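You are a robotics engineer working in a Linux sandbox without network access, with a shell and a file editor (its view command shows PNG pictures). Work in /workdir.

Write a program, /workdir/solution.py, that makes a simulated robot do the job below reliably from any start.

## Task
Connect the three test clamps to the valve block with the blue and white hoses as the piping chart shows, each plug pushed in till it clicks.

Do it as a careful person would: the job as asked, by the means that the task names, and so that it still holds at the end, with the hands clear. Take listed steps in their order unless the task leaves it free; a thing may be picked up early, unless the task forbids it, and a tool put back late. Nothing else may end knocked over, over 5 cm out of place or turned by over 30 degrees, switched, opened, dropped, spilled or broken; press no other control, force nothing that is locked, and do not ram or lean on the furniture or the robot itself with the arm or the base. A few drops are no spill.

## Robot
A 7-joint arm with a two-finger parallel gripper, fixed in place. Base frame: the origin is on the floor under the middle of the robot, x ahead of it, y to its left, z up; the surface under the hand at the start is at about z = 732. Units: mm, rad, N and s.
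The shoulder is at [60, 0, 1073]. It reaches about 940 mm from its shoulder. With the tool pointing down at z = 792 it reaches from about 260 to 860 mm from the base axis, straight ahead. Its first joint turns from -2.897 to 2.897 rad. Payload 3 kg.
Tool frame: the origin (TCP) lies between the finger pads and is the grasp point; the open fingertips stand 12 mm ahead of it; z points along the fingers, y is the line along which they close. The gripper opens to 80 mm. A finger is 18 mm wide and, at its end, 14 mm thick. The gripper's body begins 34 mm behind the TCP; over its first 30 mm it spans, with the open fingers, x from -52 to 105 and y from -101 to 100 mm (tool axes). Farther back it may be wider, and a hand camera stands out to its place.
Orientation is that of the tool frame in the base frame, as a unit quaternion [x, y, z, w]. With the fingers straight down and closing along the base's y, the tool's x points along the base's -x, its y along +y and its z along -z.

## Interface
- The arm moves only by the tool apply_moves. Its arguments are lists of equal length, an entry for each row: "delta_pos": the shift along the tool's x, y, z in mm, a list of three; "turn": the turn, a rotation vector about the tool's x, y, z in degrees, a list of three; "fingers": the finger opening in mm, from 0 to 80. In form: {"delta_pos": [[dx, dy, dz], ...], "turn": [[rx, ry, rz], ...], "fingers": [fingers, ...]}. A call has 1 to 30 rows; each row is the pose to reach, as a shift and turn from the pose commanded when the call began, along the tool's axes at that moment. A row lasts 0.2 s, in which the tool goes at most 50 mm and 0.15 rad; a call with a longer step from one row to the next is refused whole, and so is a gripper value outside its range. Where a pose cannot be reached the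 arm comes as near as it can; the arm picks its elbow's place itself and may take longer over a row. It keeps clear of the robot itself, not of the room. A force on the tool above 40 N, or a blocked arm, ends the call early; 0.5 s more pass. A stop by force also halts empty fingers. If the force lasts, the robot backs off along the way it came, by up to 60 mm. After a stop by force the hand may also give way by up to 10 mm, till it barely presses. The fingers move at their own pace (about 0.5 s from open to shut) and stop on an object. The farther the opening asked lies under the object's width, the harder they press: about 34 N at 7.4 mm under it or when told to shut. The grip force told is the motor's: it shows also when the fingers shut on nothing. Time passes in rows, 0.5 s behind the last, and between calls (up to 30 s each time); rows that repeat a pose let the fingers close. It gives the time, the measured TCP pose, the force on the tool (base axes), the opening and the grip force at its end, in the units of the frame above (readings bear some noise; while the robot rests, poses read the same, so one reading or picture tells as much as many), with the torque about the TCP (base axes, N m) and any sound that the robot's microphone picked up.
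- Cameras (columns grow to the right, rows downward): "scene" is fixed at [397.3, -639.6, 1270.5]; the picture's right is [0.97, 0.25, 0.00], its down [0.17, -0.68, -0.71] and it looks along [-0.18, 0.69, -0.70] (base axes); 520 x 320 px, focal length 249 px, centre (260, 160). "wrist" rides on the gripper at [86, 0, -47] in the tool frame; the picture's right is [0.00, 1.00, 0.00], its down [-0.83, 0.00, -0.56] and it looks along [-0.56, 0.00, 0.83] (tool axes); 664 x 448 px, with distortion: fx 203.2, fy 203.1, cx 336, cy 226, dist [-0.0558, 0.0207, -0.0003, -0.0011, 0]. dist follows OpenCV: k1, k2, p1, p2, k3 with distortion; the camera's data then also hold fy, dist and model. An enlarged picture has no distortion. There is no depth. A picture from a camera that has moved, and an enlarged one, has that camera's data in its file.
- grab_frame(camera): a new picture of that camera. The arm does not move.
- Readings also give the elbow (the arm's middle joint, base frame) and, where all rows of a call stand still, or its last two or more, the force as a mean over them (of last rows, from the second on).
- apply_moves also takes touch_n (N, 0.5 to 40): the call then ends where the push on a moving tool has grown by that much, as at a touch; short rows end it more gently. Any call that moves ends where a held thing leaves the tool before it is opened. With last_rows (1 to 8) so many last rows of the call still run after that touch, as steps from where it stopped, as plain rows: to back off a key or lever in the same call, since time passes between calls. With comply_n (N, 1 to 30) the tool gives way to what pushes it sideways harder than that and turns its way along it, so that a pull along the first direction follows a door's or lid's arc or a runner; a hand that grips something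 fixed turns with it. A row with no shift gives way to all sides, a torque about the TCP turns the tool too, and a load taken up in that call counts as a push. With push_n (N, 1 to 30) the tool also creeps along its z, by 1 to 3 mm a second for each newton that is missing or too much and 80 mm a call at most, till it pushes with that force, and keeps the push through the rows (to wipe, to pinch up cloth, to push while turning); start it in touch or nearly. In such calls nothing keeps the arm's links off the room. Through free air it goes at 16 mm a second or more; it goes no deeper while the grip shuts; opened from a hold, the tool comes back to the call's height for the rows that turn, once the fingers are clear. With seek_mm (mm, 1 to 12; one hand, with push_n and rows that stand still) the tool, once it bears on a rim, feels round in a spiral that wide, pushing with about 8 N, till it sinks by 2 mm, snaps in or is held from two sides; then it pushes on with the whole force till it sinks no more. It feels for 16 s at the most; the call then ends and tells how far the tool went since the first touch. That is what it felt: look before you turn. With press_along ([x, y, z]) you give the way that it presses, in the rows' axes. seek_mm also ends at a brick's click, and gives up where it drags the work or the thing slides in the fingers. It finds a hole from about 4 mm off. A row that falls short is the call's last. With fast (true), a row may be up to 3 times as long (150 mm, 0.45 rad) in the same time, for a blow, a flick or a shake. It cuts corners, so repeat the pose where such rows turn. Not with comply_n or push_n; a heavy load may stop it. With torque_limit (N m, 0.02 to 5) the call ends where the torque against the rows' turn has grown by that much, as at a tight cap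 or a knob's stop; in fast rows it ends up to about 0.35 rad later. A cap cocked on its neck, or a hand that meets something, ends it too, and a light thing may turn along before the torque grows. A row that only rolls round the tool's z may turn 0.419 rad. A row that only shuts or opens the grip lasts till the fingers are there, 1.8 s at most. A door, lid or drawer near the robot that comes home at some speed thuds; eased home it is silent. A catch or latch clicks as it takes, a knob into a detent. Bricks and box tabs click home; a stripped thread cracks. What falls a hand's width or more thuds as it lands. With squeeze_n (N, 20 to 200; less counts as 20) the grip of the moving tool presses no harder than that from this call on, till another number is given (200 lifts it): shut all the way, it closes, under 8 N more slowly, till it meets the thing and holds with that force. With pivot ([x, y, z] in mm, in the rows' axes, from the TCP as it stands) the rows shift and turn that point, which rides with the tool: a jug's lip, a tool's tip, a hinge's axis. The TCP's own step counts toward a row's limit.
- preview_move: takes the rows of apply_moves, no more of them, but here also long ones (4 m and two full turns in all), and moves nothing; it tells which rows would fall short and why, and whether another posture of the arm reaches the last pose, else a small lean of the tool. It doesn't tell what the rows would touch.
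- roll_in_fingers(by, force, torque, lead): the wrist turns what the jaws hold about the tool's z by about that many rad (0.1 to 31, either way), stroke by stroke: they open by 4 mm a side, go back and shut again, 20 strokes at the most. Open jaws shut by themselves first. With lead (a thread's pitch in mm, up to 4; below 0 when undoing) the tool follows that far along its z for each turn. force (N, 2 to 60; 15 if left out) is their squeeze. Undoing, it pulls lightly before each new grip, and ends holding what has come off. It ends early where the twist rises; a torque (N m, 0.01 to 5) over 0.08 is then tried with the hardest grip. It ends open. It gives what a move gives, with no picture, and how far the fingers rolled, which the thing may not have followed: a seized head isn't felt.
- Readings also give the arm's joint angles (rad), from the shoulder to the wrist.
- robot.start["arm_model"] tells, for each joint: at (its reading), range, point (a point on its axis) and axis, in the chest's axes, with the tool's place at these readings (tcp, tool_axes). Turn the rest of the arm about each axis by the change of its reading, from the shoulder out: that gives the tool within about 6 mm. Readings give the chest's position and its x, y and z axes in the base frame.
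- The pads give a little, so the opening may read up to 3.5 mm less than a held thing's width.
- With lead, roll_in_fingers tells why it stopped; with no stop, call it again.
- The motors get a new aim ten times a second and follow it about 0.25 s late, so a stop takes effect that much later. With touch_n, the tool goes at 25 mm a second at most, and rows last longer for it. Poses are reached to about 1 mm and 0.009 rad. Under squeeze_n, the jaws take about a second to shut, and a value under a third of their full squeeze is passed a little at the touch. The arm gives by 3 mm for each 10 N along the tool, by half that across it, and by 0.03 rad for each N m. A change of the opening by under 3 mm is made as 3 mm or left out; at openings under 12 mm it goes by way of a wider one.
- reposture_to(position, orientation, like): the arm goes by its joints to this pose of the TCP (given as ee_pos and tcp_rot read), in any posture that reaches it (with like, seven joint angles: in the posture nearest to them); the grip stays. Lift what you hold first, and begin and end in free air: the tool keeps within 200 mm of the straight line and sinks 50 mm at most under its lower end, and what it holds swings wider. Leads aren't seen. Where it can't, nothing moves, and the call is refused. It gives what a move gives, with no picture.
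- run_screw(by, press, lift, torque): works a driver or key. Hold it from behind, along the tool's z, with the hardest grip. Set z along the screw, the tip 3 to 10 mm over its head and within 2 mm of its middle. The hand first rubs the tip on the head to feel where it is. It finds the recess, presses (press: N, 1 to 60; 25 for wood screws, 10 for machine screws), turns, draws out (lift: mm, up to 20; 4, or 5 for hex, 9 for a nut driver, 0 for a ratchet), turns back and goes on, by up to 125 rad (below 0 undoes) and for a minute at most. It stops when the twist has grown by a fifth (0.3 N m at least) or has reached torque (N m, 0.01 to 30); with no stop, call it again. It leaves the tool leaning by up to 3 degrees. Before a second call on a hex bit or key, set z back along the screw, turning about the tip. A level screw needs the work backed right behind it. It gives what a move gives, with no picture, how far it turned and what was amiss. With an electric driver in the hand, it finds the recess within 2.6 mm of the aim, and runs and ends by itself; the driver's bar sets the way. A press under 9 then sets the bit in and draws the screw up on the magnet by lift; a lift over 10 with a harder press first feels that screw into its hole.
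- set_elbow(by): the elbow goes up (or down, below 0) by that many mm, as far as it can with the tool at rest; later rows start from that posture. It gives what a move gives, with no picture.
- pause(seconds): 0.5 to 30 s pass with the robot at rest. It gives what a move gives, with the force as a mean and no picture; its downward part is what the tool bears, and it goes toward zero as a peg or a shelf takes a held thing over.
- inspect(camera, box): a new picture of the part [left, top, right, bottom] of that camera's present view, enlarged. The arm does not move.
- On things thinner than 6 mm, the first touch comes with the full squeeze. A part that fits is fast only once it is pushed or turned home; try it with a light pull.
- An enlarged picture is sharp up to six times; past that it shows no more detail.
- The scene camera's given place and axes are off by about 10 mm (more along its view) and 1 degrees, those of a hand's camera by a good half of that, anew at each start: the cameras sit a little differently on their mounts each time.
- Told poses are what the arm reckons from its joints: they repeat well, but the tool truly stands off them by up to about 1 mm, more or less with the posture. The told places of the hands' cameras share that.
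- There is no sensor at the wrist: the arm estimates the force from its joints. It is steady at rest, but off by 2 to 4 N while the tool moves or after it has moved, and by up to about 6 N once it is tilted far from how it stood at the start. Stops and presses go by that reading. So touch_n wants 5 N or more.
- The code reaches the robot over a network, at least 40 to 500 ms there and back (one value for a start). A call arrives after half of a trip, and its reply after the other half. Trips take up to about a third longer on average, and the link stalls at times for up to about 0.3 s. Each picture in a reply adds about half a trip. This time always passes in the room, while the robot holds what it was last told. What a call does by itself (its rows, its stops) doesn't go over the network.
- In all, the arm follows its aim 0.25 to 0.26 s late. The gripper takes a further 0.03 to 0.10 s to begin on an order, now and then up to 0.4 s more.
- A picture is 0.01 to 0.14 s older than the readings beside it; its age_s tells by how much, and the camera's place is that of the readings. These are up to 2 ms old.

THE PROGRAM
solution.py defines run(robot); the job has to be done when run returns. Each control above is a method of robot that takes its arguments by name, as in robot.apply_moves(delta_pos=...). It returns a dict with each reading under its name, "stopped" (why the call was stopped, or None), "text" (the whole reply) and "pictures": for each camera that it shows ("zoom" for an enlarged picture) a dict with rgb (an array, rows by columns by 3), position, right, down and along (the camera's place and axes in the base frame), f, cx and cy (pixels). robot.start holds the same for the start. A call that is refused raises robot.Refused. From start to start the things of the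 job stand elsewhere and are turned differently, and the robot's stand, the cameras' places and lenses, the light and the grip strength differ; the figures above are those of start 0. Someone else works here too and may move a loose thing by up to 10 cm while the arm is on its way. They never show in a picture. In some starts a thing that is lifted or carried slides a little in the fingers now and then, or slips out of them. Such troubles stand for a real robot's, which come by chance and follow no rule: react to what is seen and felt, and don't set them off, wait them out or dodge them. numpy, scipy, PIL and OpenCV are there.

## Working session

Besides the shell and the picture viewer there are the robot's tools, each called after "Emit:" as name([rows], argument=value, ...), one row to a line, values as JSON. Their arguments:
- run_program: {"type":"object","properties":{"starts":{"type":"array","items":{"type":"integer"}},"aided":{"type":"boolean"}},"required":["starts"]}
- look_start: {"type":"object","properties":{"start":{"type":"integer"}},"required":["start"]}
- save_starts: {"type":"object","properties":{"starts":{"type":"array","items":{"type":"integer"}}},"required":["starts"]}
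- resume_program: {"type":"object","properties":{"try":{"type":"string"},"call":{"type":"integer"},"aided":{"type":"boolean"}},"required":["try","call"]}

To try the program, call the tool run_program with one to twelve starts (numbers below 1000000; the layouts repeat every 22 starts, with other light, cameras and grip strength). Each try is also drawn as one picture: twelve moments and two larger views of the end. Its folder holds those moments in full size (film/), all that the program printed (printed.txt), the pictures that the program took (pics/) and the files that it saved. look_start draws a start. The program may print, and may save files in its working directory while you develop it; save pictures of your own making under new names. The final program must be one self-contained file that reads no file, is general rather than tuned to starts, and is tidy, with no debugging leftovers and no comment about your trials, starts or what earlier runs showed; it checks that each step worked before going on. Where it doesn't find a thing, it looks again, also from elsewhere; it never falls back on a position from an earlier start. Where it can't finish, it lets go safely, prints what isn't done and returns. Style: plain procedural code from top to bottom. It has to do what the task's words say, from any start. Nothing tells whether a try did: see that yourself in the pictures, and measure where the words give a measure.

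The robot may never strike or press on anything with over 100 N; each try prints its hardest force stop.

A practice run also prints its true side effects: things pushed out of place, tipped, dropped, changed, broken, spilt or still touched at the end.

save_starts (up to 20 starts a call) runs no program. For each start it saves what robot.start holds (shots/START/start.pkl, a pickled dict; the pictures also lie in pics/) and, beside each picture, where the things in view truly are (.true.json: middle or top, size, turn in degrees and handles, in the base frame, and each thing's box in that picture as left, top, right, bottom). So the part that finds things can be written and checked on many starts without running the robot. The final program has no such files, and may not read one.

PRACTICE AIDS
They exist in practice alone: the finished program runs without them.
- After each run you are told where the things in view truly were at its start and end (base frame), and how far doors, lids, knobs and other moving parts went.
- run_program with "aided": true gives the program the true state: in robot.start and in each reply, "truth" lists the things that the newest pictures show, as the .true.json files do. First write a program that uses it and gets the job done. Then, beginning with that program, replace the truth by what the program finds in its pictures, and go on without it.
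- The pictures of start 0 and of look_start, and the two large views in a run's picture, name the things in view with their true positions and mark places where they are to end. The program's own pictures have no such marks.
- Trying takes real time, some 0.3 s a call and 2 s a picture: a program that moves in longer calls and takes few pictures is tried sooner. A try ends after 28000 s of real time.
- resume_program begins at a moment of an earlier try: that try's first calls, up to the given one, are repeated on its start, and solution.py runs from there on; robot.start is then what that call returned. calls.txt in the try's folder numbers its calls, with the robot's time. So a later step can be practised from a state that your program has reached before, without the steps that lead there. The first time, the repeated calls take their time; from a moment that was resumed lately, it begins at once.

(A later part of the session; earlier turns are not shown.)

```bash
cd /workdir; sed -n 290,560p src/g_job.py
```

```text
        maps = survey(side_of(placed(world.plate, PORTS[anchor])), attempt)
        plugs = free_end(maps, colour, anchor)
        if plugs:
            world.loose = [plug for plug in maps.plugs if plug is not plugs[0]]
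            grip = choose_grip(maps, plugs)
            if grip:
                take_plug(*grip)
                return True
        if not (plugs and attempt < 3 and move_aside(maps, plugs, anchor, False)) and attempt > 0:
            return False
    return False


def take_loose_hose(colour, side):
    """Takes up a hose by a plug, looked for on the given side first and if possible from under no other hose."""
    for attempt in range(4):
        for source in (side, -side):
            maps = survey(source, attempt)
            plugs = [plug for plug in maps.plugs if plug.colour == colour and (plug.covered > 140 or attempt > 1)]
            grip = choose_grip(maps, plugs)
            if grip:
                world.loose = [plug for plug in world.maps[side].plugs if plug is not grip[0] and plug is not grip[0].mate]
                return take_plug(*grip)
            if plugs and move_aside(maps, plugs, None, attempt > 0):
                break
    raise Trouble("no " + colour + " hose was found that can be taken")


def let_go(anchor):
    """Sets down a plug that is still in the fingers, and lifts the open hand clear."""
    note(now.robot.pause(seconds=0.5))
    if now.tip is not None and now.width > 3:
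        if now.pose[4] < 30 or now.pose[2] > world.plate[2] + 90:
            rise(200.0)
            pose = clear_spot(now.position, anchor)
            if anchor is None:
                down = laying_out(pose, pose[3])
                way, care = best_way([way + down[1:] for way in ways_to(down[0], 360.0)], now.width), {}
            else:
                ways, windings = tethered_ways(anchor, shifted(pose, 40 * UP))
                way, care = best_way(ways, now.width, windings), {"touch_n": 19}
            if way:
                go(*way, step=25.0, **care)
        if now.pose[4] > 30 and room_at(over(now.position, 20.0)) > 20:
            go(np.r_[over(now.pose, PLUG_RADIUS + GRIP_ABOVE + 2), now.pose[3:]], step=7.0, touch_n=8)
        world.laid = now.position + now.axes @ now.tip
    now.tip = None
    set_fingers(max(OPEN, now.opening))
    rise(90.0 if room_at(over(now.position, 30.0)) > 60 else 265.0, shifted(now.pose, -25 * now.axes[:, 2]))


# ---------------------------------------------------------------- carrying and plugging in

def best_trail(port, yaw):
    """The heading along which to trail a hose from a port, and a cost for how badly its free plug would then lie.

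    The hose leaves the hand on the side away from the camera, and only then bends towards the heading."""
    place = over(placed(world.plate, PORTS[port]), PLUG_RADIUS)
    side, start = side_of(place), place - 70 * heading(yaw)
    angles = world.plate[3] + side * np.arange(55.0, 121.0, 5.0)
    others = np.vstack([np.r_[plug.line, [plug.tip]] for plug in world.loose] + [np.zeros((1, 3))])
    costs = []
    for angle in angles:
        plugs = [SimpleNamespace(tip=start + reach * heading(angle), yaw=angle + side * bend) for reach in (205, 235) for bend in (0, 30)]
        gaps = [np.linalg.norm(others - back_from_tip(plug, GRIP_BACK), axis=1).min() for plug in plugs]
        rooms = hand_room([grip_pose(plug) for plug in plugs], OPEN)
        x, y, _ = seen_from(world.plate, plugs[-1].tip)
        near_edge = ramp(x, -100, -180) + 2 * ramp(abs(y), 340, 200)
        costs.append(np.mean(ramp(np.array(gaps), 55, 15) + 1.5 * ramp(rooms, 25, 0)) + near_edge + abs(angle - angles.mean()) / 150
                     + ramp(abs(wrap(yaw + 180 - angle)), 60, 150) * 2 + failures_at(place + 280 * heading(angle)))
    return angles[np.argmin(costs)], 3 * min(costs)


def carry_first(ports):
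    """Lifts a hose by the held plug, lays its other end on the table and brings the plug over one of some ports.

    Gives that port, and a pose on the way to it in which no other hose hides the plug."""
    ways, costs, goals = [], [], []
    for port in ports:
        for yaw, cost in roomy_yaws(port):
            trail, trail_cost = best_trail(port, yaw)
            goal = plugging_pose(port, yaw, NOSE)
            # A hose that has to bend round the hand is drawn in less when the hand comes in low.
            low = np.interp(abs(wrap(yaw + 180 - trail)), (50, 80), (200, PORTS[port][2] + 56))
            laying = [np.r_[in_reach(over(goal[:3] + out * heading(trail), height)), goal[3:]]
                      for out, height in ((290, 420), (290, 320), (140, low + 45), (0, low))]
            places = [in_reach(over(now.pose, 420.0))]
            if side_of(now.position) != side_of(laying[0][:3]):
                places += [in_reach(placed(world.plate, (-30, y * side_of(now.position), 600))) for y in (180, 0, -260)]
            found = [way + laying[1:] + [goal] for way in swings(now.pose, *places, end=laying[0])]
            ways, costs, goals = ways + found, costs + [cost + trail_cost] * len(found), goals + [(port, trail)] * len(found)
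    way = best_way(ways, now.width, np.array(costs))
    if not way:
        raise Trouble("there is no way to port " + ports[0])
    port, trail = goals[[other is way for other in ways].index(True)]
    place = placed(world.plate, PORTS[port])
    world.laid, world.trail = place - 70 * heading(way[-1][3]) + 210 * heading(trail), place + 280 * heading(trail)
    log("first", way[-1][3] - world.plate[3], "trail", trail - world.plate[3], port)  #DBG
    if not (go(*way[:-4], step=35.0, rest=2) and go(*way[-4:-1], step=25.0)):
        raise Trouble("the plug was held up or lost on its way")
    return port, way[-3]


def carry_second(port, anchor):
    """Brings the held plug high over a port while its hose hangs from the anchor port. Gives what carry_first gives."""
    ways, costs = [], []
    for yaw, cost in roomy_yaws(port):
        goal = plugging_pose(port, yaw, NOSE)
        found, windings = tethered_ways(anchor, np.r_[over(goal, 235.0), goal[3:]])
        ways, costs = ways + [way + [goal] for way in found], np.r_[costs, cost + windings]
    way = best_way(ways, now.width, costs)
    if not way:
        raise Trouble("there is no way to port " + port)
    log("second", way[-1][3] - world.plate[3], "extra %.1f" % costs[[w is way for w in ways].index(True)])  #DBG
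    if not go(*way[:-1], step=30.0, touch_n=19):
        raise Trouble("the plug was held up or lost on its way")
    return port, shifted(way[-2], 55 * UP)


def depth_in(port):
    return (placed(world.plate, PORTS[port]) - now.position - now.axes @ now.tip)[2]


def feel_for_hole(reach):
    reply = note(now.robot.apply_moves(delta_pos=[[0, 0, 0]] * 2, turn=[[0, 0, 0]] * 2, fingers=[0.0] * 2,
                                       push_n=12, press_along=(-UP @ now.axes).tolist(), seek_mm=reach))
    log("seek", reply["clock"], now.position - now.pose[:3], now.force, reply["text"].replace("\n", " | ").split("z of")[-1][:330])  #DBG
    now.pose = pose_of(now.position, now.axes)


def tilt_to_spare(port, yaw):
    """By how many degrees the hand may sink backwards while the plug goes in."""
    tilts = np.arange(0, 12.5, 0.5)
    room = hand_room([plugging_pose(port, yaw, NOSE + 2, now.lean - tilt) for tilt in tilts], 15.0)
    return 0.5 * np.count_nonzero(np.minimum.accumulate(room)[1:] > 1)


def way_down(port, yaw, back):
    """Poses that lower the held plug some way behind a port and then bring it forward, under hoses that arch over it."""
    hover = plugging_pose(port, yaw, -6.0)
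    for above in (8, 20, 35, 50, 70):
        low = shifted(hover, back * heading(yaw) + above * UP)
        way = [np.r_[low[:2], max(now.pose[2], low[2]), low[3:]], low, hover]
        if hand_room(steps_along(way, 10.0), 15.0).min() > 1:
            break
    return way


def push_home(port, yaw, free):
    """Pushes the plug on till it clicks, rocking it and easing it sideways to where nothing binds it."""
    offset, aim = (now.position - plugging_pose(port, yaw, 0.0)[:3]) * (1, 1, 0), 15.5
    lowest = now.lean - tilt_to_spare(port, yaw)
    for rock in (0, 0, 4, 4, 7):
        for angle in (0, rock, max(-rock, lowest), 0) if rock else (0,):
            if not go(shifted(plugging_pose(port, yaw, aim, angle), offset), step=4.0, turn=2.0, rest=2 * (angle == 0)):
                return
            if clicked():
                log("depth %.1f" % depth_in(port), (now.force - free).round(), "at rock", angle, now.heard)  #DBG
                go(shifted(plugging_pose(port, yaw, depth_in(port) + 5.0, angle), offset))
                return
        push = now.force - free
        log("depth %.1f" % depth_in(port), push.round(), "rock", rock, "torque", np.array(now.reply["ft_torque"]) @ heading(yaw + 90))  #DBG
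        if depth_in(port) > 13.5:
            return
        offset[:2] += np.clip(push[:2] / 3.5, -2, 2)
        aim += np.clip((25 - push[2]) / 2.5, -1.5, 3.0)


def clicked():
    return "snap" in now.heard or "click" in now.heard


def plug_in(port, aloft):
    yaw = now.pose[3]
    for back, reach in ((0.0, 3.5), (55.0, 5.0), (85.0, 6.0)):
        if not plug_sits_well(True):
            pose = now.pose
            if not (go(aloft, step=10.0, touch_n=15) and plug_sits_well(True) and go(pose, step=25.0)):
                raise Trouble("the plug does not sit well in the fingers")
        if now.lean > tilt_to_spare(port, yaw) + 3:
            raise Trouble("the plug has shifted in the fingers")
        now.lean, now.heard = min(now.lean, tilt_to_spare(port, yaw)), ""
        if not go(*way_down(port, yaw, back), step=20.0, rest=2):
            raise Trouble("the plug was held up or lost over port " + port)
        free = now.force
        go(plugging_pose(port, yaw, 8.0), step=4.0, touch_n=7)
        if depth_in(port) < -1.5:    # other hoses bear up the hand
            free = now.force
            go(plugging_pose(port, yaw, 8.0), step=4.0, touch_n=8)
        log("depth %.1f" % depth_in(port))  #DBG
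        if -5.0 < depth_in(port) < 2.5:
            feel_for_hole(reach)
            log("depth %.1f" % depth_in(port), "moved", (now.position - plugging_pose(port, yaw, 7.0)[:3]) @ np.c_[heading(yaw), heading(yaw + 90)])  #DBG
        if 2.5 <= depth_in(port) < 12.0:
            push_home(port, yaw, free)
        go(np.r_[now.position, now.pose[3:]])
        if clicked():
            break
        if now.width < 8:
            raise Trouble("the plug slipped out over port " + port)
        rise(150.0)
    else:
        raise Trouble("the plug did not click into port " + port)
    world.plugged.add(port)
    now.tip, world.shunned = None, []
    set_fingers(OPEN)
    rise(265.0, shifted(now.pose, -75 * now.axes[:, 2]))


# ---------------------------------------------------------------- the job

def fit_next_plug(valve, clamp, colour):
    """Fits one plug of a line's hose: an outer one first, as its hose then reaches out to bare table."""
    outer, inner = sorted((valve, clamp), key=lambda port: -abs(PORTS[port][1]))
    anchor = next((port for port in (outer, inner) if port in world.plugged), None)
    log("=====", outer, inner, colour, anchor)  #DBG
    try:
        if anchor is None:
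            take_loose_hose(colour, side_of(placed(world.plate, PORTS[outer])))
        elif not take_free_end(colour, anchor):
            world.shunned.append(world.trail)
            unplug(anchor)
            anchor = None
        if anchor is None:
            plug_in(*carry_first([outer, inner] if PORTS[inner][1] / PORTS[outer][1] > 0.5 else [outer]))
        else:
            plug_in(*carry_second(inner if anchor == outer else outer, anchor))
    except (Trouble, now.robot.Refused) as trouble:
        print(f"{valve} to {clamp}: {trouble}; trying again")
        log("TROUBLE", trouble)  #DBG
        let_go(anchor if anchor in world.plugged else None)


def check_ports():
    """Looks at the ports from above and strikes off those whose plug has come out."""
    now.popped = False
    for x, y in ((0, 90), (-40, 0), (0, -90)):
        look_down_from(x, y, 400)
        view = take_picture(placed(world.plate, corners((-100, 100), (-170, 170), (55,))))
        world.plugged -= {port for port in world.plugged if shows_hole(view, port)}
    log("check", sorted(set(PORTS) - world.plugged))  #DBG


def lines_left():
    """The lines that are not connected, those that are half done first."""
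    lines = [line for line in world.lines if not set(line[:2]) <= world.plugged]
    return sorted(lines, key=lambda line: world.plugged.isdisjoint(line[:2]))


def run(robot):
    begin(robot)
    try:
        find_plate()
        world.lines = read_chart()
    except (Trouble, robot.Refused) as trouble:
        print("No hose is connected:", trouble)
        return
    for _ in range(30):
        try:
            if now.popped or not lines_left():
                check_ports()
            if not lines_left():
                print("All six hoses are connected.")
                return
            fit_next_plug(*lines_left()[0])
        except (Trouble, robot.Refused) as trouble:
            print(trouble)
            log("TROUBLE2", trouble)  #DBG
    set_fingers(WIDE)
    go(np.r_[over(now.pose, 300.0), now.pose[3:]], step=10.0, touch_n=15)
    print("Not connected:", ", ".join(f"{valve} to {clamp}" for valve, clamp, _ in lines_left()) or "none, but the last check failed")
```

```bash
cd /workdir; cat src/b_cam.py src/c_plate.py src/d_chart.py
```

```text
# ---------------------------------------------------------------- pictures

def camera_of(picture):
    return SimpleNamespace(
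        rgb=picture["rgb"], told_place=np.array(picture["position"], float),
        told_axes=np.column_stack([picture["right"], picture["down"], picture["along"]]),
        focal=np.array([picture["f"], picture.get("fy", picture["f"])]),
        centre=np.array([picture["cx"], picture["cy"]]), dist=picture.get("dist"))


def true_pose(view, mount=None):
    """Place and axes of the hand camera, allowing for how it sits on its mount."""
    mount = world.mount if mount is None else mount
    return view.told_place + view.told_axes @ mount[:3], view.told_axes @ Rotation.from_rotvec(mount[3:]).as_matrix()


def project(view, points, mount=None):
    place, axes = true_pose(view, mount)
    local = (np.asarray(points, float) - place) @ axes
    xy = local[..., :2] / np.maximum(local[..., 2:], 1.0)
    if view.dist is not None:
        r2 = np.minimum((xy ** 2).sum(-1, keepdims=True), 4.0)
        xy = xy * (1 + view.dist[0] * r2 + view.dist[1] * r2 ** 2)
    return view.centre + view.focal * xy


def top_view(view, origin, yaw, size, scale):
    """The picture laid flat on a level plane: rows run along the yaw, columns to its left. Also each pixel's place."""
    along, across = ((np.arange(int(s * scale)) - (int(s * scale) - 1) / 2) / scale for s in size)
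    places = origin + along[:, None, None] * heading(yaw) + across[None, :, None] * heading(yaw + 90.0)
    return sample(view, places), places


def sample(view, places):
    pixels = (project(view, places) - 0.5).astype(np.float32)
    return cv2.remap(view.rgb, pixels[..., 0], pixels[..., 1], cv2.INTER_LINEAR).astype(np.float32)


def hand_camera(position, axes):
    return SimpleNamespace(**{**vars(world.lens), "told_place": position + axes @ world.lens.told_place,
                              "told_axes": axes @ world.lens.told_axes})


def hand_picture(reply, name):
    hear(reply)
    return keep(camera_of(reply["pictures"][name]))  #DBG
    return camera_of(reply["pictures"][name])


def take_picture(points=None):
    """A picture of the hand camera: the whole view, or enlarged to take in the given points."""
    if points is None:
        return hand_picture(now.robot.grab_frame(camera="wrist"), "wrist")
    pixels = project(hand_camera(now.position, now.axes), points)
    limit = np.array(world.lens.rgb.shape[1::-1])
    low, high = np.clip(pixels.min(0), 0, limit - 20), np.clip(pixels.max(0), 20, limit)
    box = [int(v) for v in (*low, *np.maximum(high, low + 20))]
    return hand_picture(now.robot.inspect(camera="wrist", box=box), "zoom")


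def viewing_pose(place, yaw, pitch):
    """The pose that puts the hand camera at a place; at a pitch of 34 it looks straight down."""
    pose = np.array([0, 0, 0, yaw, pitch, 0.0])
    pose[:3] = place - axes_of(pose) @ world.lens.told_place
    return pose


def corners(x, y, z):
    return np.array([[a, b, c] for a in x for b in y for c in z], float)


def blobs(mask, places, scale):
    """Centre, area and places of each patch of a mask."""
    labels, count = ndimage.label(mask)
    found = []
    for k, box in enumerate(ndimage.find_objects(labels), 1):
        points = places[box][labels[box] == k]
        found.append((points.mean(0), len(points) / scale ** 2, points))
    return found


# ---------------------------------------------------------------- the test plate

def yellow(rgb):
    red, green, blue = np.moveaxis(rgb, -1, 0)
    return (red > 50) & (green > 0.65 * red) & (green < 1.1 * red) & (blue < 0.52 * green)


def frame_from_labels(view, table, middle, pitch):
    """The frame of a thing that faces the robot with three yellow labels in a row, or None.

    middle is the place of the middle label in that frame, and pitch the step from one label to the next."""
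    flat, places = top_view(view, np.r_[view.told_place[:2], table + middle[2]], 0.0, (1400, 1400), 0.7)
    patches = cv2.morphologyEx(yellow(flat).astype(np.uint8), cv2.MORPH_CLOSE, np.ones((7, 7)))
    labels = [centre for centre, area, _ in blobs(patches, places, 0.7) if 120 < area < 2500]
    best, frame = 14.0, None
    for trio in combinations(labels, 3):
        for k in range(3):
            left, centre, right = np.roll(trio, k, 0)
            misfit = abs(np.linalg.norm(left - right) / 2 - pitch) + np.linalg.norm(left + right - 2 * centre)
            if misfit < best:
                yaw = azimuth(left - right) - 90
                yaw = wrap(yaw if heading(yaw) @ centre > 0 else yaw + 180)
                best, frame = misfit, np.r_[placed(np.r_[np.mean(trio, 0), yaw], -np.array(middle)), yaw]
    return frame


def hole_scores(grey, scale):
    """How much each pixel looks like the middle of a port: a dark disc, lighter all round."""
    grey = np.log(grey + 20)
    disc = cv2.getStructuringElement(cv2.MORPH_ELLIPSE, (int(4.5 * scale) | 1,) * 2).astype(np.float32)
    inside = cv2.filter2D(grey, -1, disc / disc.sum())
    smooth = cv2.GaussianBlur(grey, (0, 0), 0.4 * scale)
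    rim = [ndimage.shift(smooth, 4.7 * scale * heading(a)[:2], order=1, mode="nearest") for a in range(0, 360, 30)]
    return np.clip(np.sort(rim, 0)[:6].mean(0) - inside, 0, 0.8)


def hole_middle(view, guess):
    """The middle of the dark disc round a guess, from a circle through its edge; None if it is not clear."""
    radii, rays = np.arange(1.5, 6.01, 0.1), heading(np.arange(0, 360, 10.0))
    for _ in range(2):
        grey = np.log(sample(view, guess + rays[:, None] * radii[None, :, None]).mean(-1) + 20)
        rise = ndimage.gaussian_filter1d(grey, 3, axis=1, order=1) * (np.abs(radii - 3.8) < 1.4)
        edge = radii[rise.argmax(1)]
        design = np.c_[rays[:, :2], np.ones(len(rays))]
        fit = least_squares(lambda c: design @ c - edge, [0, 0, 3.8], loss="soft_l1", f_scale=0.15)
        guess = guess + np.r_[fit.x[:2], 0]
    return guess if np.median(np.abs(fit.fun)) < 0.2 and abs(fit.x[2] - 3.8) < 0.5 else None


def ports_in(view, reach):
    """Pixel of each port that a picture shows, looked for within reach of where it is expected."""
    scale, found = 3.0, {}
    for row in (VALVE_PORTS, CLAMP_PORTS):
        layout = np.array(list(row.values()))
        middle = placed(world.plate, layout.mean(0))
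        flat, places = top_view(view, middle, world.plate[3], (2 * reach + 40, 2 * reach + 330), scale)
        score = hole_scores(flat.mean(-1), scale)
        wide = cv2.dilate(score, np.ones((7, 7)))
        shifts = np.mgrid[-reach:reach + 1, -reach:reach + 1].reshape(2, -1).T
        best = 0.0, None
        for slant in np.linspace(-0.04, 0.04, 9):
            for stretch in np.linspace(0.96, 1.04, 9):
                offsets = shifts[:, None] + layout[:, 1:2] * [slant, stretch]
                cells = np.round(offsets * scale + (np.array(score.shape) - 1) / 2).astype(int)
                totals = wide[cells[..., 0], cells[..., 1]].sum(1)
                if totals.max() > best[0]:
                    best = totals.max(), cells[totals.argmax()]
        if best[0] < 1.0:
            continue
        for name, (i, j) in zip(row, best[1]):
            near = np.s_[i - 6:i + 7, j - 6:j + 7]
            peak = np.unravel_index(score[near].argmax(), score[near].shape)
            hole = hole_middle(view, places[near][peak]) if score[near][peak] > 0.15 else None
            if hole is not None:
                found[name] = project(view, hole)
    return found


def adjust(sightings):
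    """Fits the plate's frame and the camera's seat on its mount to all ports seen so far."""
    def misfit(x):
        pixels = [(project(view, placed(x[:4], [PORTS[name] for name in found]), x[4:]) - list(found.values())).ravel()
                  for view, found in sightings]
        return np.concatenate(pixels + [x[4:7] / 20, x[7:] / 0.04])

    fit = least_squares(misfit, np.r_[world.plate, world.mount], loss="soft_l1", f_scale=0.7,
                        x_scale=[1] * 7 + [0.004] * 3)
    world.plate, world.mount = fit.x[:4], fit.x[4:]
    log("adjust", [len(f) for v, f in sightings], world.plate, world.mount[:3], np.degrees(world.mount[3:]), "rms", np.sqrt(np.mean(fit.fun ** 2)))  #DBG
    return np.median(np.abs(fit.fun))


def shows_hole(view, port):
    """Whether a picture shows the dark hole of a port, so that there is no plug in it."""
    flat, places = top_view(view, placed(world.plate, PORTS[port]), 0.0, (17, 17), 3.0)
    score, places = hole_scores(flat.mean(-1), 3.0)[19:32, 19:32], places[19:32, 19:32]
    return score.max() > 0.25 and hole_middle(view, places.reshape(-1, 3)[score.argmax()]) is not None


# ---------------------------------------------------------------- the chart

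def on_chart(up, left):
    up, left = np.broadcast_arrays(up, left)
    return np.stack([up * np.cos(CHART_SLOPE), left, 3 + up * np.sin(CHART_SLOPE)], -1)


def lines_on_chart(view):
    """(valve port, clamp port, colour) of each line that the chart's drawing shows, or None if it is unclear."""
    up, left = np.mgrid[0:CHART_SIZE[0], -CHART_SIZE[1] / 2:CHART_SIZE[1] / 2]
    sheet = sample(view, placed(world.chart, on_chart(up, left)))
    paper = np.median(sheet[120:180, 130:390], axis=(0, 1))
    inks = {"blue": sheet[..., 2] / paper[2] > 1.8 * sheet[..., 0] / paper[0], "white": sheet[..., 2] > 1.08 * paper[2]}
    along = np.linspace(CHART_LINE[-1], CHART_LINE[0], 60)
    lines = [[np.interp(along, CHART_LINE[::-1], (low, low, high, high)) for low in CHART_CLAMP_Y] for high in CHART_VALVE_Y]
    columns = np.round(np.array(lines) + CHART_SIZE[1] / 2).astype(int)
    inked = np.array([ndimage.binary_dilation(ink, iterations=3)[along.astype(int), columns].mean(-1) for ink in inks.values()])
    pairs = list(zip(*linear_sum_assignment(-inked.max(0))))
    log("chart", [round(inked[:, i, j].max(), 2) for i, j in pairs], np.sort(inked.max(0).ravel())[-7].round(2))  #DBG
    if min(inked[:, i, j].max() for i, j in pairs) < 0.75:
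        return None
    return [(list(VALVE_PORTS)[i], list(CLAMP_PORTS)[j], list(inks)[inked[:, i, j].argmax()]) for i, j in pairs]


def hidden_by_chart(eye, places):
    eye, places = seen_from(world.chart, eye), seen_from(world.chart, places)
    normal = np.array([-np.sin(CHART_SLOPE), 0, np.cos(CHART_SLOPE)])
    share = (eye @ normal) / ((eye - places) @ normal)
    hit = eye + share[..., None] * (places - eye)
    return (share > 0) & (share < 1) & (np.abs(hit[..., 1]) < CHART_SIZE[1] / 2 + 4) & (hit[..., 2] < on_chart(CHART_SIZE[0], 0.0)[2] + 4)
```

```bash
cd /workdir; cat src/d_hose.py src/d_tip.py dev/dbg.py dev/lb.py dev/lc.py dev/resume.py dev/film.py
```

```text
# ---------------------------------------------------------------- hoses and plugs

def ramp(x, low, high):
    return np.clip((x - low) / (high - low), 0, 1)


def colour_maps(view, origin, size, scale):
    """A flat map at the height of a lying plug's axis: how brassy, blue, white and unlike the table each spot is."""
    flat, places = top_view(view, origin, 0.0, size, scale)
    shown = ndimage.binary_erosion(flat.sum(-1) > 0, iterations=2) & ~hidden_by_chart(view.told_place, places)
    warmth = np.log((flat[..., 0] + 6) / (flat[..., 2] + 6)) - world.table_warmth
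    light = np.log(flat.mean(-1) + 6)
    wood = (shown & (np.abs(warmth) < 0.09)).astype(np.float32)
    around = [cv2.blur(m, (int(50 * scale),) * 2) for m in (light * wood, wood)]
    lighter = light - (around[0] + 1e-3 * np.median(light[shown])) / (around[1] + 1e-3)
    x, y, _ = np.moveaxis(seen_from(world.plate, places), -1, 0)
    off_plate = (np.abs(x + 26) > 140) | (np.abs(y) > 187)
    white = ramp(-warmth, 0.08, 0.2) * ramp(-warmth, 0.8, 0.55) * ramp(lighter, -0.1, 0.12) * (0.4 + 0.6 * off_plate)
    layers = dict(brass=ramp(warmth, 0.15, 0.55), blue=ramp(-warmth, 0.6, 1.2), white=white,
                  thing=ramp(np.abs(warmth), 0.07, 0.22))
    return SimpleNamespace(origin=places[0, 0], scale=scale, places=places, shown=shown, flat=flat,
                           **{name: (layer * shown).astype(np.float32) for name, layer in layers.items()})


def value_at(maps, layer, points):
    cells = (np.asarray(points)[..., :2] - maps.origin[:2]) * maps.scale
    return ndimage.map_coordinates(getattr(maps, layer), np.moveaxis(cells, -1, 0), order=1)


def plug_scores(maps, tips, yaws):
    """How well a plug with its tip at each place, pointing each way, explains a map; also how blue its collar is."""
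    def mean(layer, back, side):
        back, side = (v.ravel()[:, None] for v in np.meshgrid(back, side))
        spots = tips[:, None] - back * heading(yaws)[:, None] + side * heading(yaws + 90)[:, None]
        return value_at(maps, layer, spots).mean(1)

    nose, body = np.linspace(1, NOSE - 2, 6), np.linspace(NOSE + 2, BARREL - 1, 8)
    score = mean("brass", nose, (-2.2, 0, 2.2)) - 0.5 * mean("brass", nose, (-4.6, 4.6))
    score += 0.4 * (mean("brass", (0.8,), (-1.5, 0, 1.5)) - mean("brass", (-0.8, -2), (-1.5, 0, 1.5)))
    score += mean("thing", body, (-5, -2, 2, 5)) - mean("brass", body, (-3, 0, 3)) - 0.6 * mean("thing", body, (-10.5, 10.5))
    blue, white = ((mean(c, (BARREL + 1.5, BARREL + 3.5), (-4, 0, 4)) + mean(c, COLLAR + np.array([2, 5, 8]), (-1, 1))) / 2
                   for c in ("blue", "white"))
    return score + np.maximum(blue, white), blue


def fit_plug(maps, tip, yaw, stages):
    """Shifts and turns a plug on ever finer grids till it fits a map best."""
    for reach, swing in stages:
        x, y, a = (v.ravel() for v in np.meshgrid(*[np.linspace(-1, 1, 7)] * 3))
        tips, yaws = tip + reach * np.c_[x, y, 0 * x], yaw + swing * a
        scores, blueness = plug_scores(maps, tips, yaws)
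        best = scores.argmax()
        tip, yaw = tips[best], yaws[best]
    return SimpleNamespace(tip=tip, yaw=wrap(yaw), score=scores[best], colour="blue" if blueness[best] > 0.35 else "white")


def plugs_in(maps):
    found, yaws = [], np.arange(0, 360, 6.0)
    for centre, area, points in blobs(maps.brass > 0.25, maps.places, maps.scale):
        if 6 < area < 600:
            for spot in points[::max(1, len(points) // 6)] if area > 130 else [centre]:
                tips = spot + (NOSE / 2 - 0.5) * heading(yaws)
                best = plug_scores(maps, tips, yaws)[0].argmax()
                found.append(fit_plug(maps, tips[best], yaws[best], ((3, 9), (1, 3))))
    plugs = []
    for plug in sorted(found, key=lambda p: -p.score):
        if plug.score > 1.6 and all(np.linalg.norm(plug.tip - other.tip) > 11 for other in plugs):
            plugs.append(plug)
    return plugs


def back_from_tip(plug, distance):
    return plug.tip - np.multiply.outer(distance, heading(plug.yaw))


def trace_hose(maps, plug, plugs):
    """Follows a hose from a plug by a beam search: its middle line, and the plug at its other end or None."""
    others = [other for other in plugs if other is not plug and other.colour == plug.colour]
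    lines, yaws, scores = back_from_tip(plug, COLLAR)[None, None], np.array([plug.yaw + 180]), np.zeros(1)
    turns, step = np.array([0, -5, 5, -11, 11, -18, 18, -27, 27.0]), 5.0
    best = -np.inf, lines[0], None
    for count in range(1, int(HOSE_LENGTH / step) + 6):
        parents = np.repeat(np.arange(len(lines)), len(turns))
        turned = np.tile(turns, len(lines))
        yaws = yaws[parents] + turned
        spots, aside = lines[parents, -1] + step * heading(yaws), 5.5 * heading(yaws + 90)
        sides = value_at(maps, plug.colour, spots + aside) + value_at(maps, plug.colour, spots - aside)
        gain = value_at(maps, plug.colour, spots) - 0.25 * sides - 0.25 - (turned / 32) ** 2
        again = np.linalg.norm(lines[parents, :-6] - spots[:, None], axis=2).min(1, initial=99) < 3
        scores = scores[parents] + gain - again
        order = np.argsort(-scores)
        cells = np.round(np.c_[spots[:, :2] / 2.5, yaws / 12][order])
        kept = order[np.sort(np.unique(cells, axis=0, return_index=True)[1])[:120]]
        lines, yaws, scores = np.concatenate([lines[parents[kept]], spots[kept, None]], 1), yaws[kept], scores[kept]
        if scores[0] > best[0]:
            best = scores[0], lines[0], None
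        for other in others if count * step > HOSE_LENGTH - 80 else []:
            arrived = (np.linalg.norm(lines[:, -1] - back_from_tip(other, COLLAR), axis=1) < 5) & (np.abs(wrap(yaws - other.yaw)) < 40)
            if arrived.any() and scores[arrived].max() + 8 > best[0]:
                best = scores[arrived].max() + 8, lines[arrived][0], other
    return best[1:]


def first_cover(maps, plug):
    """How far from a plug's tip another hose first lies across it or its hose; infinite where none does."""
    own = np.r_[back_from_tip(plug, np.arange(0, COLLAR, 5.0)), plug.line]
    own = ndimage.zoom(own, (3, 1), order=1)
    first = np.inf
    for other in maps.plugs:
        if other is not plug and other is not plug.mate and other.mate is not plug:
            gaps = np.linalg.norm(own[:, None] - ndimage.zoom(other.line, (3, 1), order=1), axis=2).min(1)
            stretches, count = ndimage.label(gaps < 4)
            for (k,) in ndimage.minimum_position(gaps, stretches, range(1, count + 1)) if count else []:
                if gaps[k] < 2.5 and (value_at(maps, "blue", own[k:k + 1])[0] > 0.4) == (other.colour == "blue"):
                    first = min(first, k * 5 / 3)
    return first


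def brass_in(view):
    rgb = cv2.GaussianBlur(view.rgb.astype(np.float32), (0, 0), 1.0)
    return np.log((rgb[..., 0] + 8) / (rgb[..., 2] + 8)) - world.table_warmth


def tip_in(view, guess):
    """The held plug's tip in the tool's axes, from the outline of its brass nose, and how clear that outline is."""
    brass = ramp(brass_in(view), 0.1, 0.9)
    outline = [((-back, side * 3.08), (0, side)) for back in (2.5, 3.5, 4.5, 5.5, 8.5, 9.5, 10.5, 11.5) for side in (-1, 1)]
    outline += [((0, side), (1, 0)) for side in np.linspace(-1.8, 1.8, 8)]
    edge, normal = np.moveaxis(np.array(outline) @ PLUG_AXES[:2], 1, 0)

    def contrast(tips, gap):
        pixels = [project(view, now.position + (tips[:, None] + edge + way * gap * normal) @ now.axes.T) - 0.5 for way in (-1, 1)]
        inner, outer = (ndimage.map_coordinates(brass, [p[..., 1], p[..., 0]], order=1) for p in pixels)
        return (inner - outer).mean(1)

    tip = guess
    for reach, counts, gap in (((16, 4, 0), (33, 9, 1), 1.2), ((1.5, 1, 12), (11, 9, 13), 0.5), ((0.4, 0.3, 2), (9, 7, 17), 0.3)):
        tips = tip + corners(*[np.linspace(-r, r, n) for r, n in zip(reach, counts)]) @ PLUG_AXES
        tip = tips[contrast(tips, gap).argmax()]
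    return tip, contrast(tip[None], 0.8)[0]


def lean_in(view, tip):
    """By how many degrees the held plug leans towards the camera: leaning away, its hexagon hides more of the nose.

    Gives None where glare hides the end of the nose."""
    backs = np.arange(8, 19, 0.1)
    pixels = project(view, now.position + (tip + corners(-backs, np.linspace(-2, 2, 5), (0,)) @ PLUG_AXES) @ now.axes.T) - 0.5
    if (ndimage.map_coordinates(view.rgb[..., 2], pixels.T[::-1], order=1) > 235).mean() > 0.12:
        return None
    brass = ndimage.map_coordinates(ramp(brass_in(view), 0.0, 0.7), pixels.T[::-1], order=1).reshape(-1, 5).mean(1)
    return np.degrees((backs[np.cumsum(brass - 0.5).argmax()] - NOSE_SHOWN) / PLUG_RADIUS)
import pickle, builtins, time, copy
np.set_printoptions(precision=2, suppress=True, linewidth=250)
_log = open('log.txt', 'w') if globals().get('OFFLINE') is None else None
_n = [0]
def log(*a):
    if _log: builtins.print(*a, file=_log, flush=True)
    elif globals().get('VERBOSE'): builtins.print(*a)
def keep(view):
    _n[0] += 1
    if _log:
        pickle.dump((vars(view), {k: v for k, v in vars(world).items() if k not in ('lens','maps')}, now.pose, now.position, now.axes, now.joints), open('v%03d.pkl' % _n[0], 'wb'))
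        pickle.dump((now.tip, now.opening), open('n%03d.pkl' % _n[0], 'wb'))
        log('picture', _n[0])
    return view
"""only eventful steps: lb.py run_start [from to]"""
import subprocess,sys,re
for l in subprocess.run(['python3','dev/lc.py']+sys.argv[1:],capture_output=True,text=True).stdout.split('\n'):
    if re.search('=>|HOOK|!!|UNPLUG|check',l):
        l=re.sub(r'(HOOK#\d+ ?)+',lambda m:'HOOK%s x%d '%(m.group(1)[4:].strip(),m.group(0).count('HOOK')),l)
        l=re.sub(r'(d-?\d+\.\d(m\[[^]]*\])? )+(d\d+\.\dS)',r'OK',l); l=re.sub(r' ?took\([^)]*\)','',l); l=re.sub(r'\[(\d+)\.\d [^L]*L(-?\d+)\.\d( c...)?\]',r'[\1 L\2\3]',l)
        print(l.replace('the plug ','').replace('passed its limit at ','F').replace("'",'')[:260])
"""very compact log: lc.py run_start [from to]"""
import sys,re
f=sys.argv[1]; a=int(sys.argv[2]) if len(sys.argv)>2 else 0; b=int(sys.argv[3]) if len(sys.argv)>3 else 9999
n=0; t=''; steps=[]; cur=None
for l in open(f'runs/{f}/log.txt'):
    l=re.sub(r'\s+',' ',l.rstrip()); l=re.sub(r'(\.\d)\d+',r'\1',l)
    if l.startswith('picture'): n=int(l.split()[1]); continue
    if l.startswith('====='): cur=[n,f'#{n+1} t{t[:-2]} '+l[6:].replace('None','-')+':']; steps.append(cur); continue
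    if l.startswith('send'): t=l.split()[3]
    if cur is None: continue
    w=l.split()
    if l.startswith('send'):
        m=re.search(r'(passed its limit at \d+|blocked \([^)]*\)|left the tool|pop|thud|crack)',l)
        if m: cur.append(f'!!{m.group(1)}@#{n}')
    elif l.startswith('took'): cur.append(f'took({w[2]},{w[4]})')
    elif l.startswith('held'): cur.append(f'#{n}[{w[1]} {w[3]}{w[4]} L{w[6]}'+(f' c{w[8]}' if float(w[8])<.6 else '')+']')
    elif l.startswith('depth'): cur.append('d'+w[1]+('S' if 'snap' in l else '')+(('m'+l.split('moved ')[1].replace(' ','',1) if 'moved' in l else '')))
    elif l.startswith('unplug'): cur.append(f'UNPLUG#{n}')
    elif l.startswith('first'): cur.append('%s,y%.0f,t%.0f'%(''.join(w[4:]),float(w[1])%360,float(w[3])))
    elif l.startswith('aside'): cur.append(f'aside#{n}')
    elif l.startswith('HOOKED'): cur.append(f'HOOK#{n}')
    elif l.startswith('TROUBLE'): cur.append('=> '+l[8:])
    elif l.startswith('check'): cur.append(l)
last=None
for s in steps:
    if a<=s[0]+1<=b:
        line=' '.join(s[1:]); key=line.split('=>')[-1] if '=>' in line else None
        if key and key==last and 'no way' in key: print('.',end=''); continue
        last=key; print(line)
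"""resume.py run picture 'code' -> solution.py that takes up that run's state; prints the call number"""
import sys,pickle,base64,os,subprocess,re,zlib
run,n,code=sys.argv[1],int(sys.argv[2]),sys.argv[3]
v,w,pose,pos,axes,q=pickle.load(open(f'runs/{run}/v{n:03d}.pkl','rb')); w.pop('maps',None)
f=f'runs/{run}/n{n:03d}.pkl'; tip,opening=pickle.load(open(f,'rb')) if os.path.exists(f) else (None,29.)
lens=pickle.load(open(f'runs/{run}/v001.pkl','rb')); lv=lens[0]; shape=lv.pop('rgb').shape
lv['told_place'],lv['told_axes']=(lv['told_place']-lens[3])@lens[4],lens[4].T@lv['told_axes']
blob=base64.b64encode(pickle.dumps((w,pose,tip,opening,lv,shape))).decode()
open('/tmp/tail.py','w').write(f'''
_run=run
def run(robot):
    import base64
    w,pose,tip,opening,lv,shape=pickle.loads(base64.b64decode("{blob}"))
    vars(world).update(w); world.lens=SimpleNamespace(rgb=np.zeros(shape),**lv); world.maps={{}}
    now.robot,now.opening,now.heard,now.tip,now.pose=robot,opening,"",tip,pose
    now.lean=0.; now.popped=False; note(robot.pause(seconds=0.5)); now.pose=pose
'''+''.join('    '+l+'\n' for l in code.split('\n')))
subprocess.run(['./mk.sh','/tmp/tail.py'])
calls=[l for l in open(f'runs/{run}/calls.txt') if 'inspect' in l or 'grab_frame' in l]; print(calls[n-1])

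_send=send; _k=[0]; _on=[0]
def snap(tag=''):
    sc=camera_of(now.robot.grab_frame(camera="scene")["pictures"]["scene"]) if not hasattr(now,'scene') else now.scene
    now.scene=sc
    px=project(sc,placed(world.plate,corners((-170,170),_span,(0,330))),np.zeros(6))
    lo,hi=np.clip(px.min(0),0,(500,300)),np.clip(px.max(0),20,(520,320))
    r=now.robot.inspect(camera="scene",box=[int(v) for v in (*lo,*hi)]); hear(r)
    _k[0]+=1; cv2.imwrite('s%03d.png'%_k[0],r["pictures"]["zoom"]["rgb"][...,::-1]); log('snap',_k[0],tag,seen_from(world.plate,now.position))
_span=(-50,450)
def send(rows,**o):
    if not _on[0]: return _send(rows,**o)
    rows=np.asarray(rows,float)
    for a in range(0,len(rows),_on[0]):
        p=now.position.copy()
        ok=_send(rows[a:a+_on[0]],**o)
        if np.linalg.norm(now.position-p)>25: snap()
        if not ok: return False
    return True
```

```bash
cd /workdir; for s in 121 122 123 124 125 126 127 128; do echo "--- $s"; python3 dev/lb.py 034_start$s | head -16; done
```

```text
--- 121
#18 t183 1B Y IN white -: #21[37 L0] 1B,y245,t95 #22[39 L2] OK HOOK#22 x2 
#23 t256 1B Y IN white 1B: #26[38 L-3] !!left the tool@#26 => was held up or lost on its way
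#33 t364 X OUT 2A blue -: aside#33 !!thud@#33 #37[39 L0] XOUT,y290,t85 #38[40 L-4] OK HOOK#38 x8 => the hand is caught in a hose HOOK#38 x8 =>  the hand is caught in a hose
#39 t526 X OUT 2A blue X OUT: !!pop@#38 aside#39 #43[37 L-0] #44[39 L-0] OK check [2B, 3A, 3B, X IN, Y IN, Z IN, Z OUT]
#48 t638 1B Y IN white 1B: UNPLUG#49 !!left the tool@#50 => the hose in port 1B could not be lifted out check [1B, 2B, 3A, 3B, X IN, Y IN, Z IN, Z OUT]
#54 t688 1B Y IN white -: #58[37 L-1] 1B,y325,t90 #59[39 L-0] !!left the tool@#59 => was held up or lost over port 1B
#60 t745 1B Y IN white -: #63[37 L-0] 1B,y325,t90 #64[37 L-1] !!left the tool@#64 => was held up or lost over port 1B
#65 t797 1B Y IN white -: aside#65 => is not where it was seen
#68 t839 1B Y IN white -: #71[37 L-0] 1B,y325,t90 #72[38 L-1] !!F43@#72 => was held up or lost over port 1B
#73 t898 1B Y IN white -: #76[38 L-1] 1B,y325,t90 #77[39 L-2] !!left the tool@#77 => was held up or lost over port 1B
#78 t951 1B Y IN white -: #81[37 L-1] 1B,y325,t90 #82[39 L-1] !!F41@#82 => was held up or lost over port 1B
#83 t997 1B Y IN white -: aside#83 #87[38 L0] 1B,y335,t90 #88[39 L-0] !!left the tool@#88 => was held up or lost over port 1B
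#89 t1070 1B Y IN white -: => is not where it was seen
#92 t1092 1B Y IN white -: #95[36 L1] 1B,y325,t90 #96[38 L-0] d-10.8 #97[20 L-0 c0.4] #98[20 L5 c0.3] => does not sit well in the fingers
#99 t1166 1B Y IN white -: #102[39 L0] 1B,y335,t90 #103[40 L2] !!F40@#103 => was held up or lost over port 1B
#104 t1213 1B Y IN white -: !!thud@#103 aside#104 #108[40 L1] 1B,y335,t90 #109[41 L-0] !!F47@#109 => was held up or lost over port 1B
--- 122
#30 t312 X OUT 2A blue -: aside#30 !!F40@#30 aside#31 aside#32 aside#33 => no blue hose was found that can be taken
#62 t786 Z OUT 3A blue 3A: UNPLUG#63 !!pop@#64 #65[39 L-2] 3A,y225,t-70 #66[40 L-2] OK
#80 t1059 Z IN 3B white 3B: #83[38 L-1] #84[39 L-0] OK check []
--- 123
#25 t234 1B Y IN white 1B: aside#25 => the fingers did not close on a hose
#26 t258 1B Y IN white 1B: #29[30 L-4 c0.5] => was taken badly
#36 t367 X OUT 2A blue -: aside#36 aside#37 #41[38 L-2] XOUT,y290,t85 #42[39 L-1] OK HOOK#42 x8 => the hand is caught in a hose HOOK#42 x8 =>  the hand is caught in a hose
#43 t553 X OUT 2A blue X OUT: !!F47@#42 => the hand was held up on its way HOOK#42 x1 !!pop@#42 !!pop@#44 check [1B, 2A, 2B, 3A, 3B, X IN, Y IN, Z IN, Z OUT]
#46 t580 X OUT 2A blue X OUT: !!thud@#47 #49[44 L-1] => was taken badly HOOK#49 x1 check [1B, 2A, 2B, 3A, 3B, X IN, Y IN, Z IN, Z OUT]
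#59 t722 1B Y IN white -: => is not where it was seen
#68 t819 1B Y IN white 1B: UNPLUG#69 !!pop@#70 #71[40 L1] 1B,y335,t95 #72[39 L-0] OK
#73 t884 1B Y IN white 1B: UNPLUG#74 !!pop@#75 #76[40 L-0] 1B,y330,t90 #77[41 L0] OK
#78 t957 1B Y IN white 1B: UNPLUG#79 !!pop@#80 #81[39 L-0] 1B,y335,t95 #82[40 L-1] OK
#83 t1024 1B Y IN white 1B: UNPLUG#84 !!pop@#85 #86[40 L-2] 1B,y335,t90 #87[40 L2] OK
#88 t1095 1B Y IN white 1B: UNPLUG#89 !!pop@#90 #91[39 L-0] 1B,y335,t95 #92[40 L-0] OK
#93 t1165 1B Y IN white 1B: UNPLUG#94 !!pop@#95 #96[40 L-2] 1B,y335,t90 #97[41 L1] OK
#98 t1236 1B Y IN white 1B: UNPLUG#99 !!pop@#100 #101[40 L-1] 1B,y335,t95 #102[40 L-2] OK
#103 t1301 1B Y IN white 1B: UNPLUG#104 !!pop@#105 #106[39 L-6] 1B,y320,t90 #107[40 L-2] OK
#108 t1367 1B Y IN white 1B: UNPLUG#109 !!pop@#110 #111[41 L-4] 1B,y315,t95 #112[40 L-5] OK
#113 t1432 1B Y IN white 1B: UNPLUG#114 !!pop@#115 #116[40 L-0] 1B,y335,t90 #117[40 L-0] OK
--- 124
#46 t513 X IN 2B white X IN: #49[37 L-2] #50[38 L-3] OK HOOK#50 x1 
#59 t732 Z OUT 3A blue 3A: UNPLUG#60 !!pop@#61 #62[40 L-5] 3A,y345,t-105 #63[39 L-6] OK
#64 t811 Z OUT 3A blue 3A: aside#64 aside#65 #69[35 L5] #70[37 L7] d-0.1 d12.3m[5.42.4] #71[36 L12] d-1.2 d9.5m[3.43.0] d10.2 d10.7 d11.9 d12.8 d13.5 #72[33 L15] d-1.0 d2.7m[-4.60.3 ] d10.0 d10.1 d11.6 d14.1 => did not click into port Z OUT
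#78 t1066 Z IN 3B white -: aside#78 #82[38 L-38 c0.5] => was taken badly
#88 t1170 Z IN 3B white Z IN: #91[37 L-4] #92[40 L-2] OK check []
--- 125
#23 t226 1B Y IN white 1B: UNPLUG#24 !!pop@#25 #26[39 L-2] 1B,y300,t90 #27[40 L-0] OK
#28 t301 1B Y IN white 1B: aside#28 => the fingers met something beside the plug
#75 t949 Z IN 3B white Z IN: #78[36 L-1] #79[38 L-0] OK check []
--- 126
#17 t148 1B Y IN white -: #20[38 L0] 1B,y245,t85 #21[40 L-0] OK HOOK#21 x2 
#65 t816 Z IN 3B white Z IN: #68[36 L-1] #69[38 L2] OK check []
--- 127
#12 t75 1A Y OUT blue 1A: #15[44 L-6] => was taken badly
#26 t232 1B Y IN white 1B: #29[46 L-4] => was taken badly
#35 t319 X OUT 2A blue -: aside#35 #39[39 L-4] XOUT,y290,t85 #40[35 L-44 c0.2] => does not sit well in the fingers !!thud@#40 HOOK#40 x8 =>  the hand is caught in a hose
#41 t422 X OUT 2A blue -: #44[39 L-2] XOUT,y290,t85 #45[34 L-44 c0.2] => does not sit well in the fingers !!thud@#45
#46 t460 X OUT 2A blue -: #49[38 L-4] XOUT,y290,t85 #50[33 L-44 c0.2] => does not sit well in the fingers !!thud@#50 HOOK#50 x5 
#51 t526 X OUT 2A blue -: #54[39 L1] XOUT,y290,t85 #55[33 L-44 c0.3] => does not sit well in the fingers
#56 t567 X OUT 2A blue -: !!thud@#55 aside#56 #63[39 L-3] XOUT,y290,t85 #64[42 L-44 c0.5] => does not sit well in the fingers !!thud@#64 !!pop@#64 check [1B, 2A, 2B, 3A, 3B, X IN, X OUT, Z IN, Z OUT]
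#68 t666 1B Y IN white Y IN: UNPLUG#69 !!pop@#70 #71[38 L0] 1B,y300,t90 #72[38 L-0] OK
#73 t737 1B Y IN white 1B: #76[42 L19] => was taken badly
#82 t827 X OUT 2A blue -: #85[37 L-4] XOUT,y295,t85 #86[41 L-44 c0.5] #87[40 L0] d1.4 d9.8m[-3.60.1] d10.2 d10.3 d10.6 d11.1 d11.5 #88[39 L-33] #89[39 L1] d1.7 d9.6m[-3.90.3] d10.4 d10.6 d11.0 d10.7 d11.3 #90[37 L-34] #91[38 L-2] d3.3 d9.2 d9.3 d9.5 d9.8 d10.2
#92 t1017 X OUT 2A blue -: !!F61@#91 => the hand was held up on its way HOOK#91 x3 
#92 t1041 X OUT 2A blue -: aside#92 #96[39 L-4] XOUT,y290,t85 #97[42 L-2] OK !!pop@#97 !!thud@#99 check [2A, 2B, 3A, 3B, X IN, Y IN, Z IN, Z OUT]
#101 t1131 1B Y IN white 1B: UNPLUG#102 !!pop@#103 #104[38 L-0] 1B,y300,t105 #105[37 L-5] OK
#112 t1302 X OUT 2A blue X OUT: UNPLUG#113 !!pop@#114 #115[39 L-4] XOUT,y290,t90 #116[39 L-7] OK
#154 t1866 Z IN 3B white Z IN: #157[38 L-4] #158[41 L-1] OK check []
--- 128
#28 t316 X OUT 2A blue -: aside#28 #32[37 L-4] XOUT,y290,t85 #33[39 L-4] OK HOOK#33 x1 
#69 t948 Z IN 3B white Z IN: #72[38 L-2] #73[40 L-1] OK check [2B]
#77 t1036 X IN 2B white X IN: UNPLUG#78 !!pop@#79 => the hose in port X IN could not be lifted out !!F41@#79 !!thud@#79 check [2B, X IN]
#83 t1097 X IN 2B white -: aside#83 => the fingers did not close on a hose
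#84 t1126 X IN 2B white -: => no white hose was found that can be taken
#92 t1196 X IN 2B white -: => no white hose was found that can be taken
#100 t1268 X IN 2B white -: => no white hose was found that can be taken
#108 t1339 X IN 2B white -: => no white hose was found that can be taken
#116 t1413 X IN 2B white -: => no white hose was found that can be taken
#124 t1485 X IN 2B white -: => no white hose was found that can be taken
#132 t1557 X IN 2B white -: => no white hose was found that can be taken
#140 t1628 X IN 2B white -: => no white hose was found that can be taken
#148 t1700 X IN 2B white -: aside#150 !!pop@#150 aside#151 #155[38 L-3] XIN,y245,t85 #156[39 L-4] OK check [2B]
#160 t1849 X IN 2B white X IN: UNPLUG#161 !!pop@#162 #163[39 L-2] XIN,y250,t90 #164[40 L1] OK
#165 t1922 X IN 2B white X IN: #168[36 L-1] #169[38 L-0] d-4.7 d1.3m[0 L-1] d4.8 d10.3 d10.8 d13.3 d14.9 #171[33 L-4] d-49.6 => did not click into port 2B !!thud@#171
#172 t2032 X IN 2B white X IN: UNPLUG#173 !!pop@#174 #175[43 L-4] XIN,y240,t85 #176[44 L-2] d4.7 d7.9 d9.1 d11.9 d14.8 #177[38 L-0] OK
```

```bash
cd /workdir; cat dev/mv.py; python3 dev/lc.py 034_start128 | head -14; python3 dev/mv.py v/a.png 3 0.8 runs/034_start128/v074.pkl runs/034_start128/v075.pkl runs/034_start128/v076.pkl
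```

```text
import sys,pickle,cv2,numpy as np,re
out,cols,sc=sys.argv[1],int(sys.argv[2]),float(sys.argv[3]); ims=[]
for f in sys.argv[4:]:
    im=cv2.imread(f) if f.endswith('png') else pickle.load(open(f,'rb'))[0]['rgb'][...,::-1]
    im=cv2.resize(im,None,fx=sc,fy=sc,interpolation=cv2.INTER_AREA if sc<1 else cv2.INTER_CUBIC)
    cv2.putText(im,re.sub(r'.*start|\.p..','',f),(3,14),0,.5,(0,255,255),1); ims.append(im)
h=max(i.shape[0] for i in ims); w=max(i.shape[1] for i in ims)
M=np.zeros((h*-(-len(ims)//cols),w*cols,3),np.uint8)
for k,i in enumerate(ims): M[k//cols*h:k//cols*h+i.shape[0],k%cols*w:k%cols*w+i.shape[1]]=i
cv2.imwrite(out,M)
#7 t24 1A Y OUT blue -: took(-0.2,14.5) #10[37.9 -2.6(-8.1) L-4.0] 1A,y245,t70 #11[40.3 -8.2(-7.9) L-3.6] d5.2 d8.5 d10.1 d16.2S
#12 t84 1A Y OUT blue 1A: aside#12 took(0.7,14.7) #16[36.9 -2.3(-9.0) L-7.6] #17[38.7 -8.8(-8.3) L-6.4] d0.7 d9.5m[1.6 -0.4] d10.2 d11.2 d15.0S
#18 t195 1B Y IN white -: took(-0.6,14.5) #21[37.9 -4.2(-7.7) L-1.9] 1B,y300,t90 #22[39.6 -8.6(-8.3) L-2.1] d7.3 d10.1 d14.7S
#23 t249 1B Y IN white 1B: took(-0.3,14.5) #26[36.9 -3.0(-8.0) L-2.6] #27[38.8 -10.5(-8.0) L-1.4] d4.0 d11.0 d15.2S
#28 t316 X OUT 2A blue -: aside#28 took(-0.4,14.7) #32[37.2 -1.4(-7.9) L-4.7] XOUT,y290,t85 #33[39.4 -7.3(-7.3) L-4.3] d4.2 d10.1 d14.9S HOOK#33
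#34 t410 X OUT 2A blue X OUT: took(0.5,14.5) #37[38.4 -2.8(-8.8) L-2.6] #38[39.5 -8.4(-8.4) L-2.9] d3.8 d8.5 d9.7 d15.8S
#39 t487 X IN 2B white -: took(0.0,14.5) #43[38.4 -2.1(-8.3) L-4.7] XIN,y240,t85 #44[40.2 -6.8(-7.8) L-5.0] d0.3 d8.0m[1.2 -0.6 ] d8.7 d9.7 d12.3 d16.8S
#45 t568 X IN 2B white X IN: took(-0.7,14.5) #48[37.2 -1.9(-7.6) L-2.6] #49[39.3 -9.6(-7.3) L-1.4] d5.3 d9.6 d10.0 d10.2 d10.8 d11.7 #50[37.4 -8.8(-8.5) L-3.6] d-4.8 d8.7m[2.6 -0.0] d9.6 d9.9 d14.9S
#51 t683 Z OUT 3A blue -: aside#51 took(-0.7,14.5) #55[38.5 -4.1(-7.6) L-1.9] ZOUT,y205,t-55 #56[40.7 -10.2(-8.2) L-1.4] d1.3 d10.0m[-1.60.8] d10.2 d15.3S
#57 t768 Z OUT 3A blue Z OUT: aside#57 took(0.7,14.5) #61[40.0 -3.0(-9.0) L-6.2] #62[42.3 -10.9(-8.6) L-5.0] d4.9 d10.4 d15.1S
#63 t859 Z IN 3B white -: aside#63 took(1.9,14.3) #67[36.4 -6.2(-10.2) L-1.2] ZIN,y195,t-80 #68[38.5 -13.6(-10.6) L2.1] d5.0 d11.0 d15.5S
#69 t948 Z IN 3B white Z IN: took(0.0,14.5) #72[38.2 -4.6(-8.3) L-2.6] #73[40.1 -11.1(-8.8) L-1.4] d1.0 d8.8m[-2.80.0] d9.0 d10.5 d16.6S check ['2B']
#77 t1036 X IN 2B white X IN: UNPLUG#78 !!pop@#79 => the hose in port X IN could not be lifted out !!passed its limit at 41@#79 !!thud@#79 check ['2B', 'X IN']
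#83 t1097 X IN 2B white -: aside#83 => the fingers did not close on a hose
```

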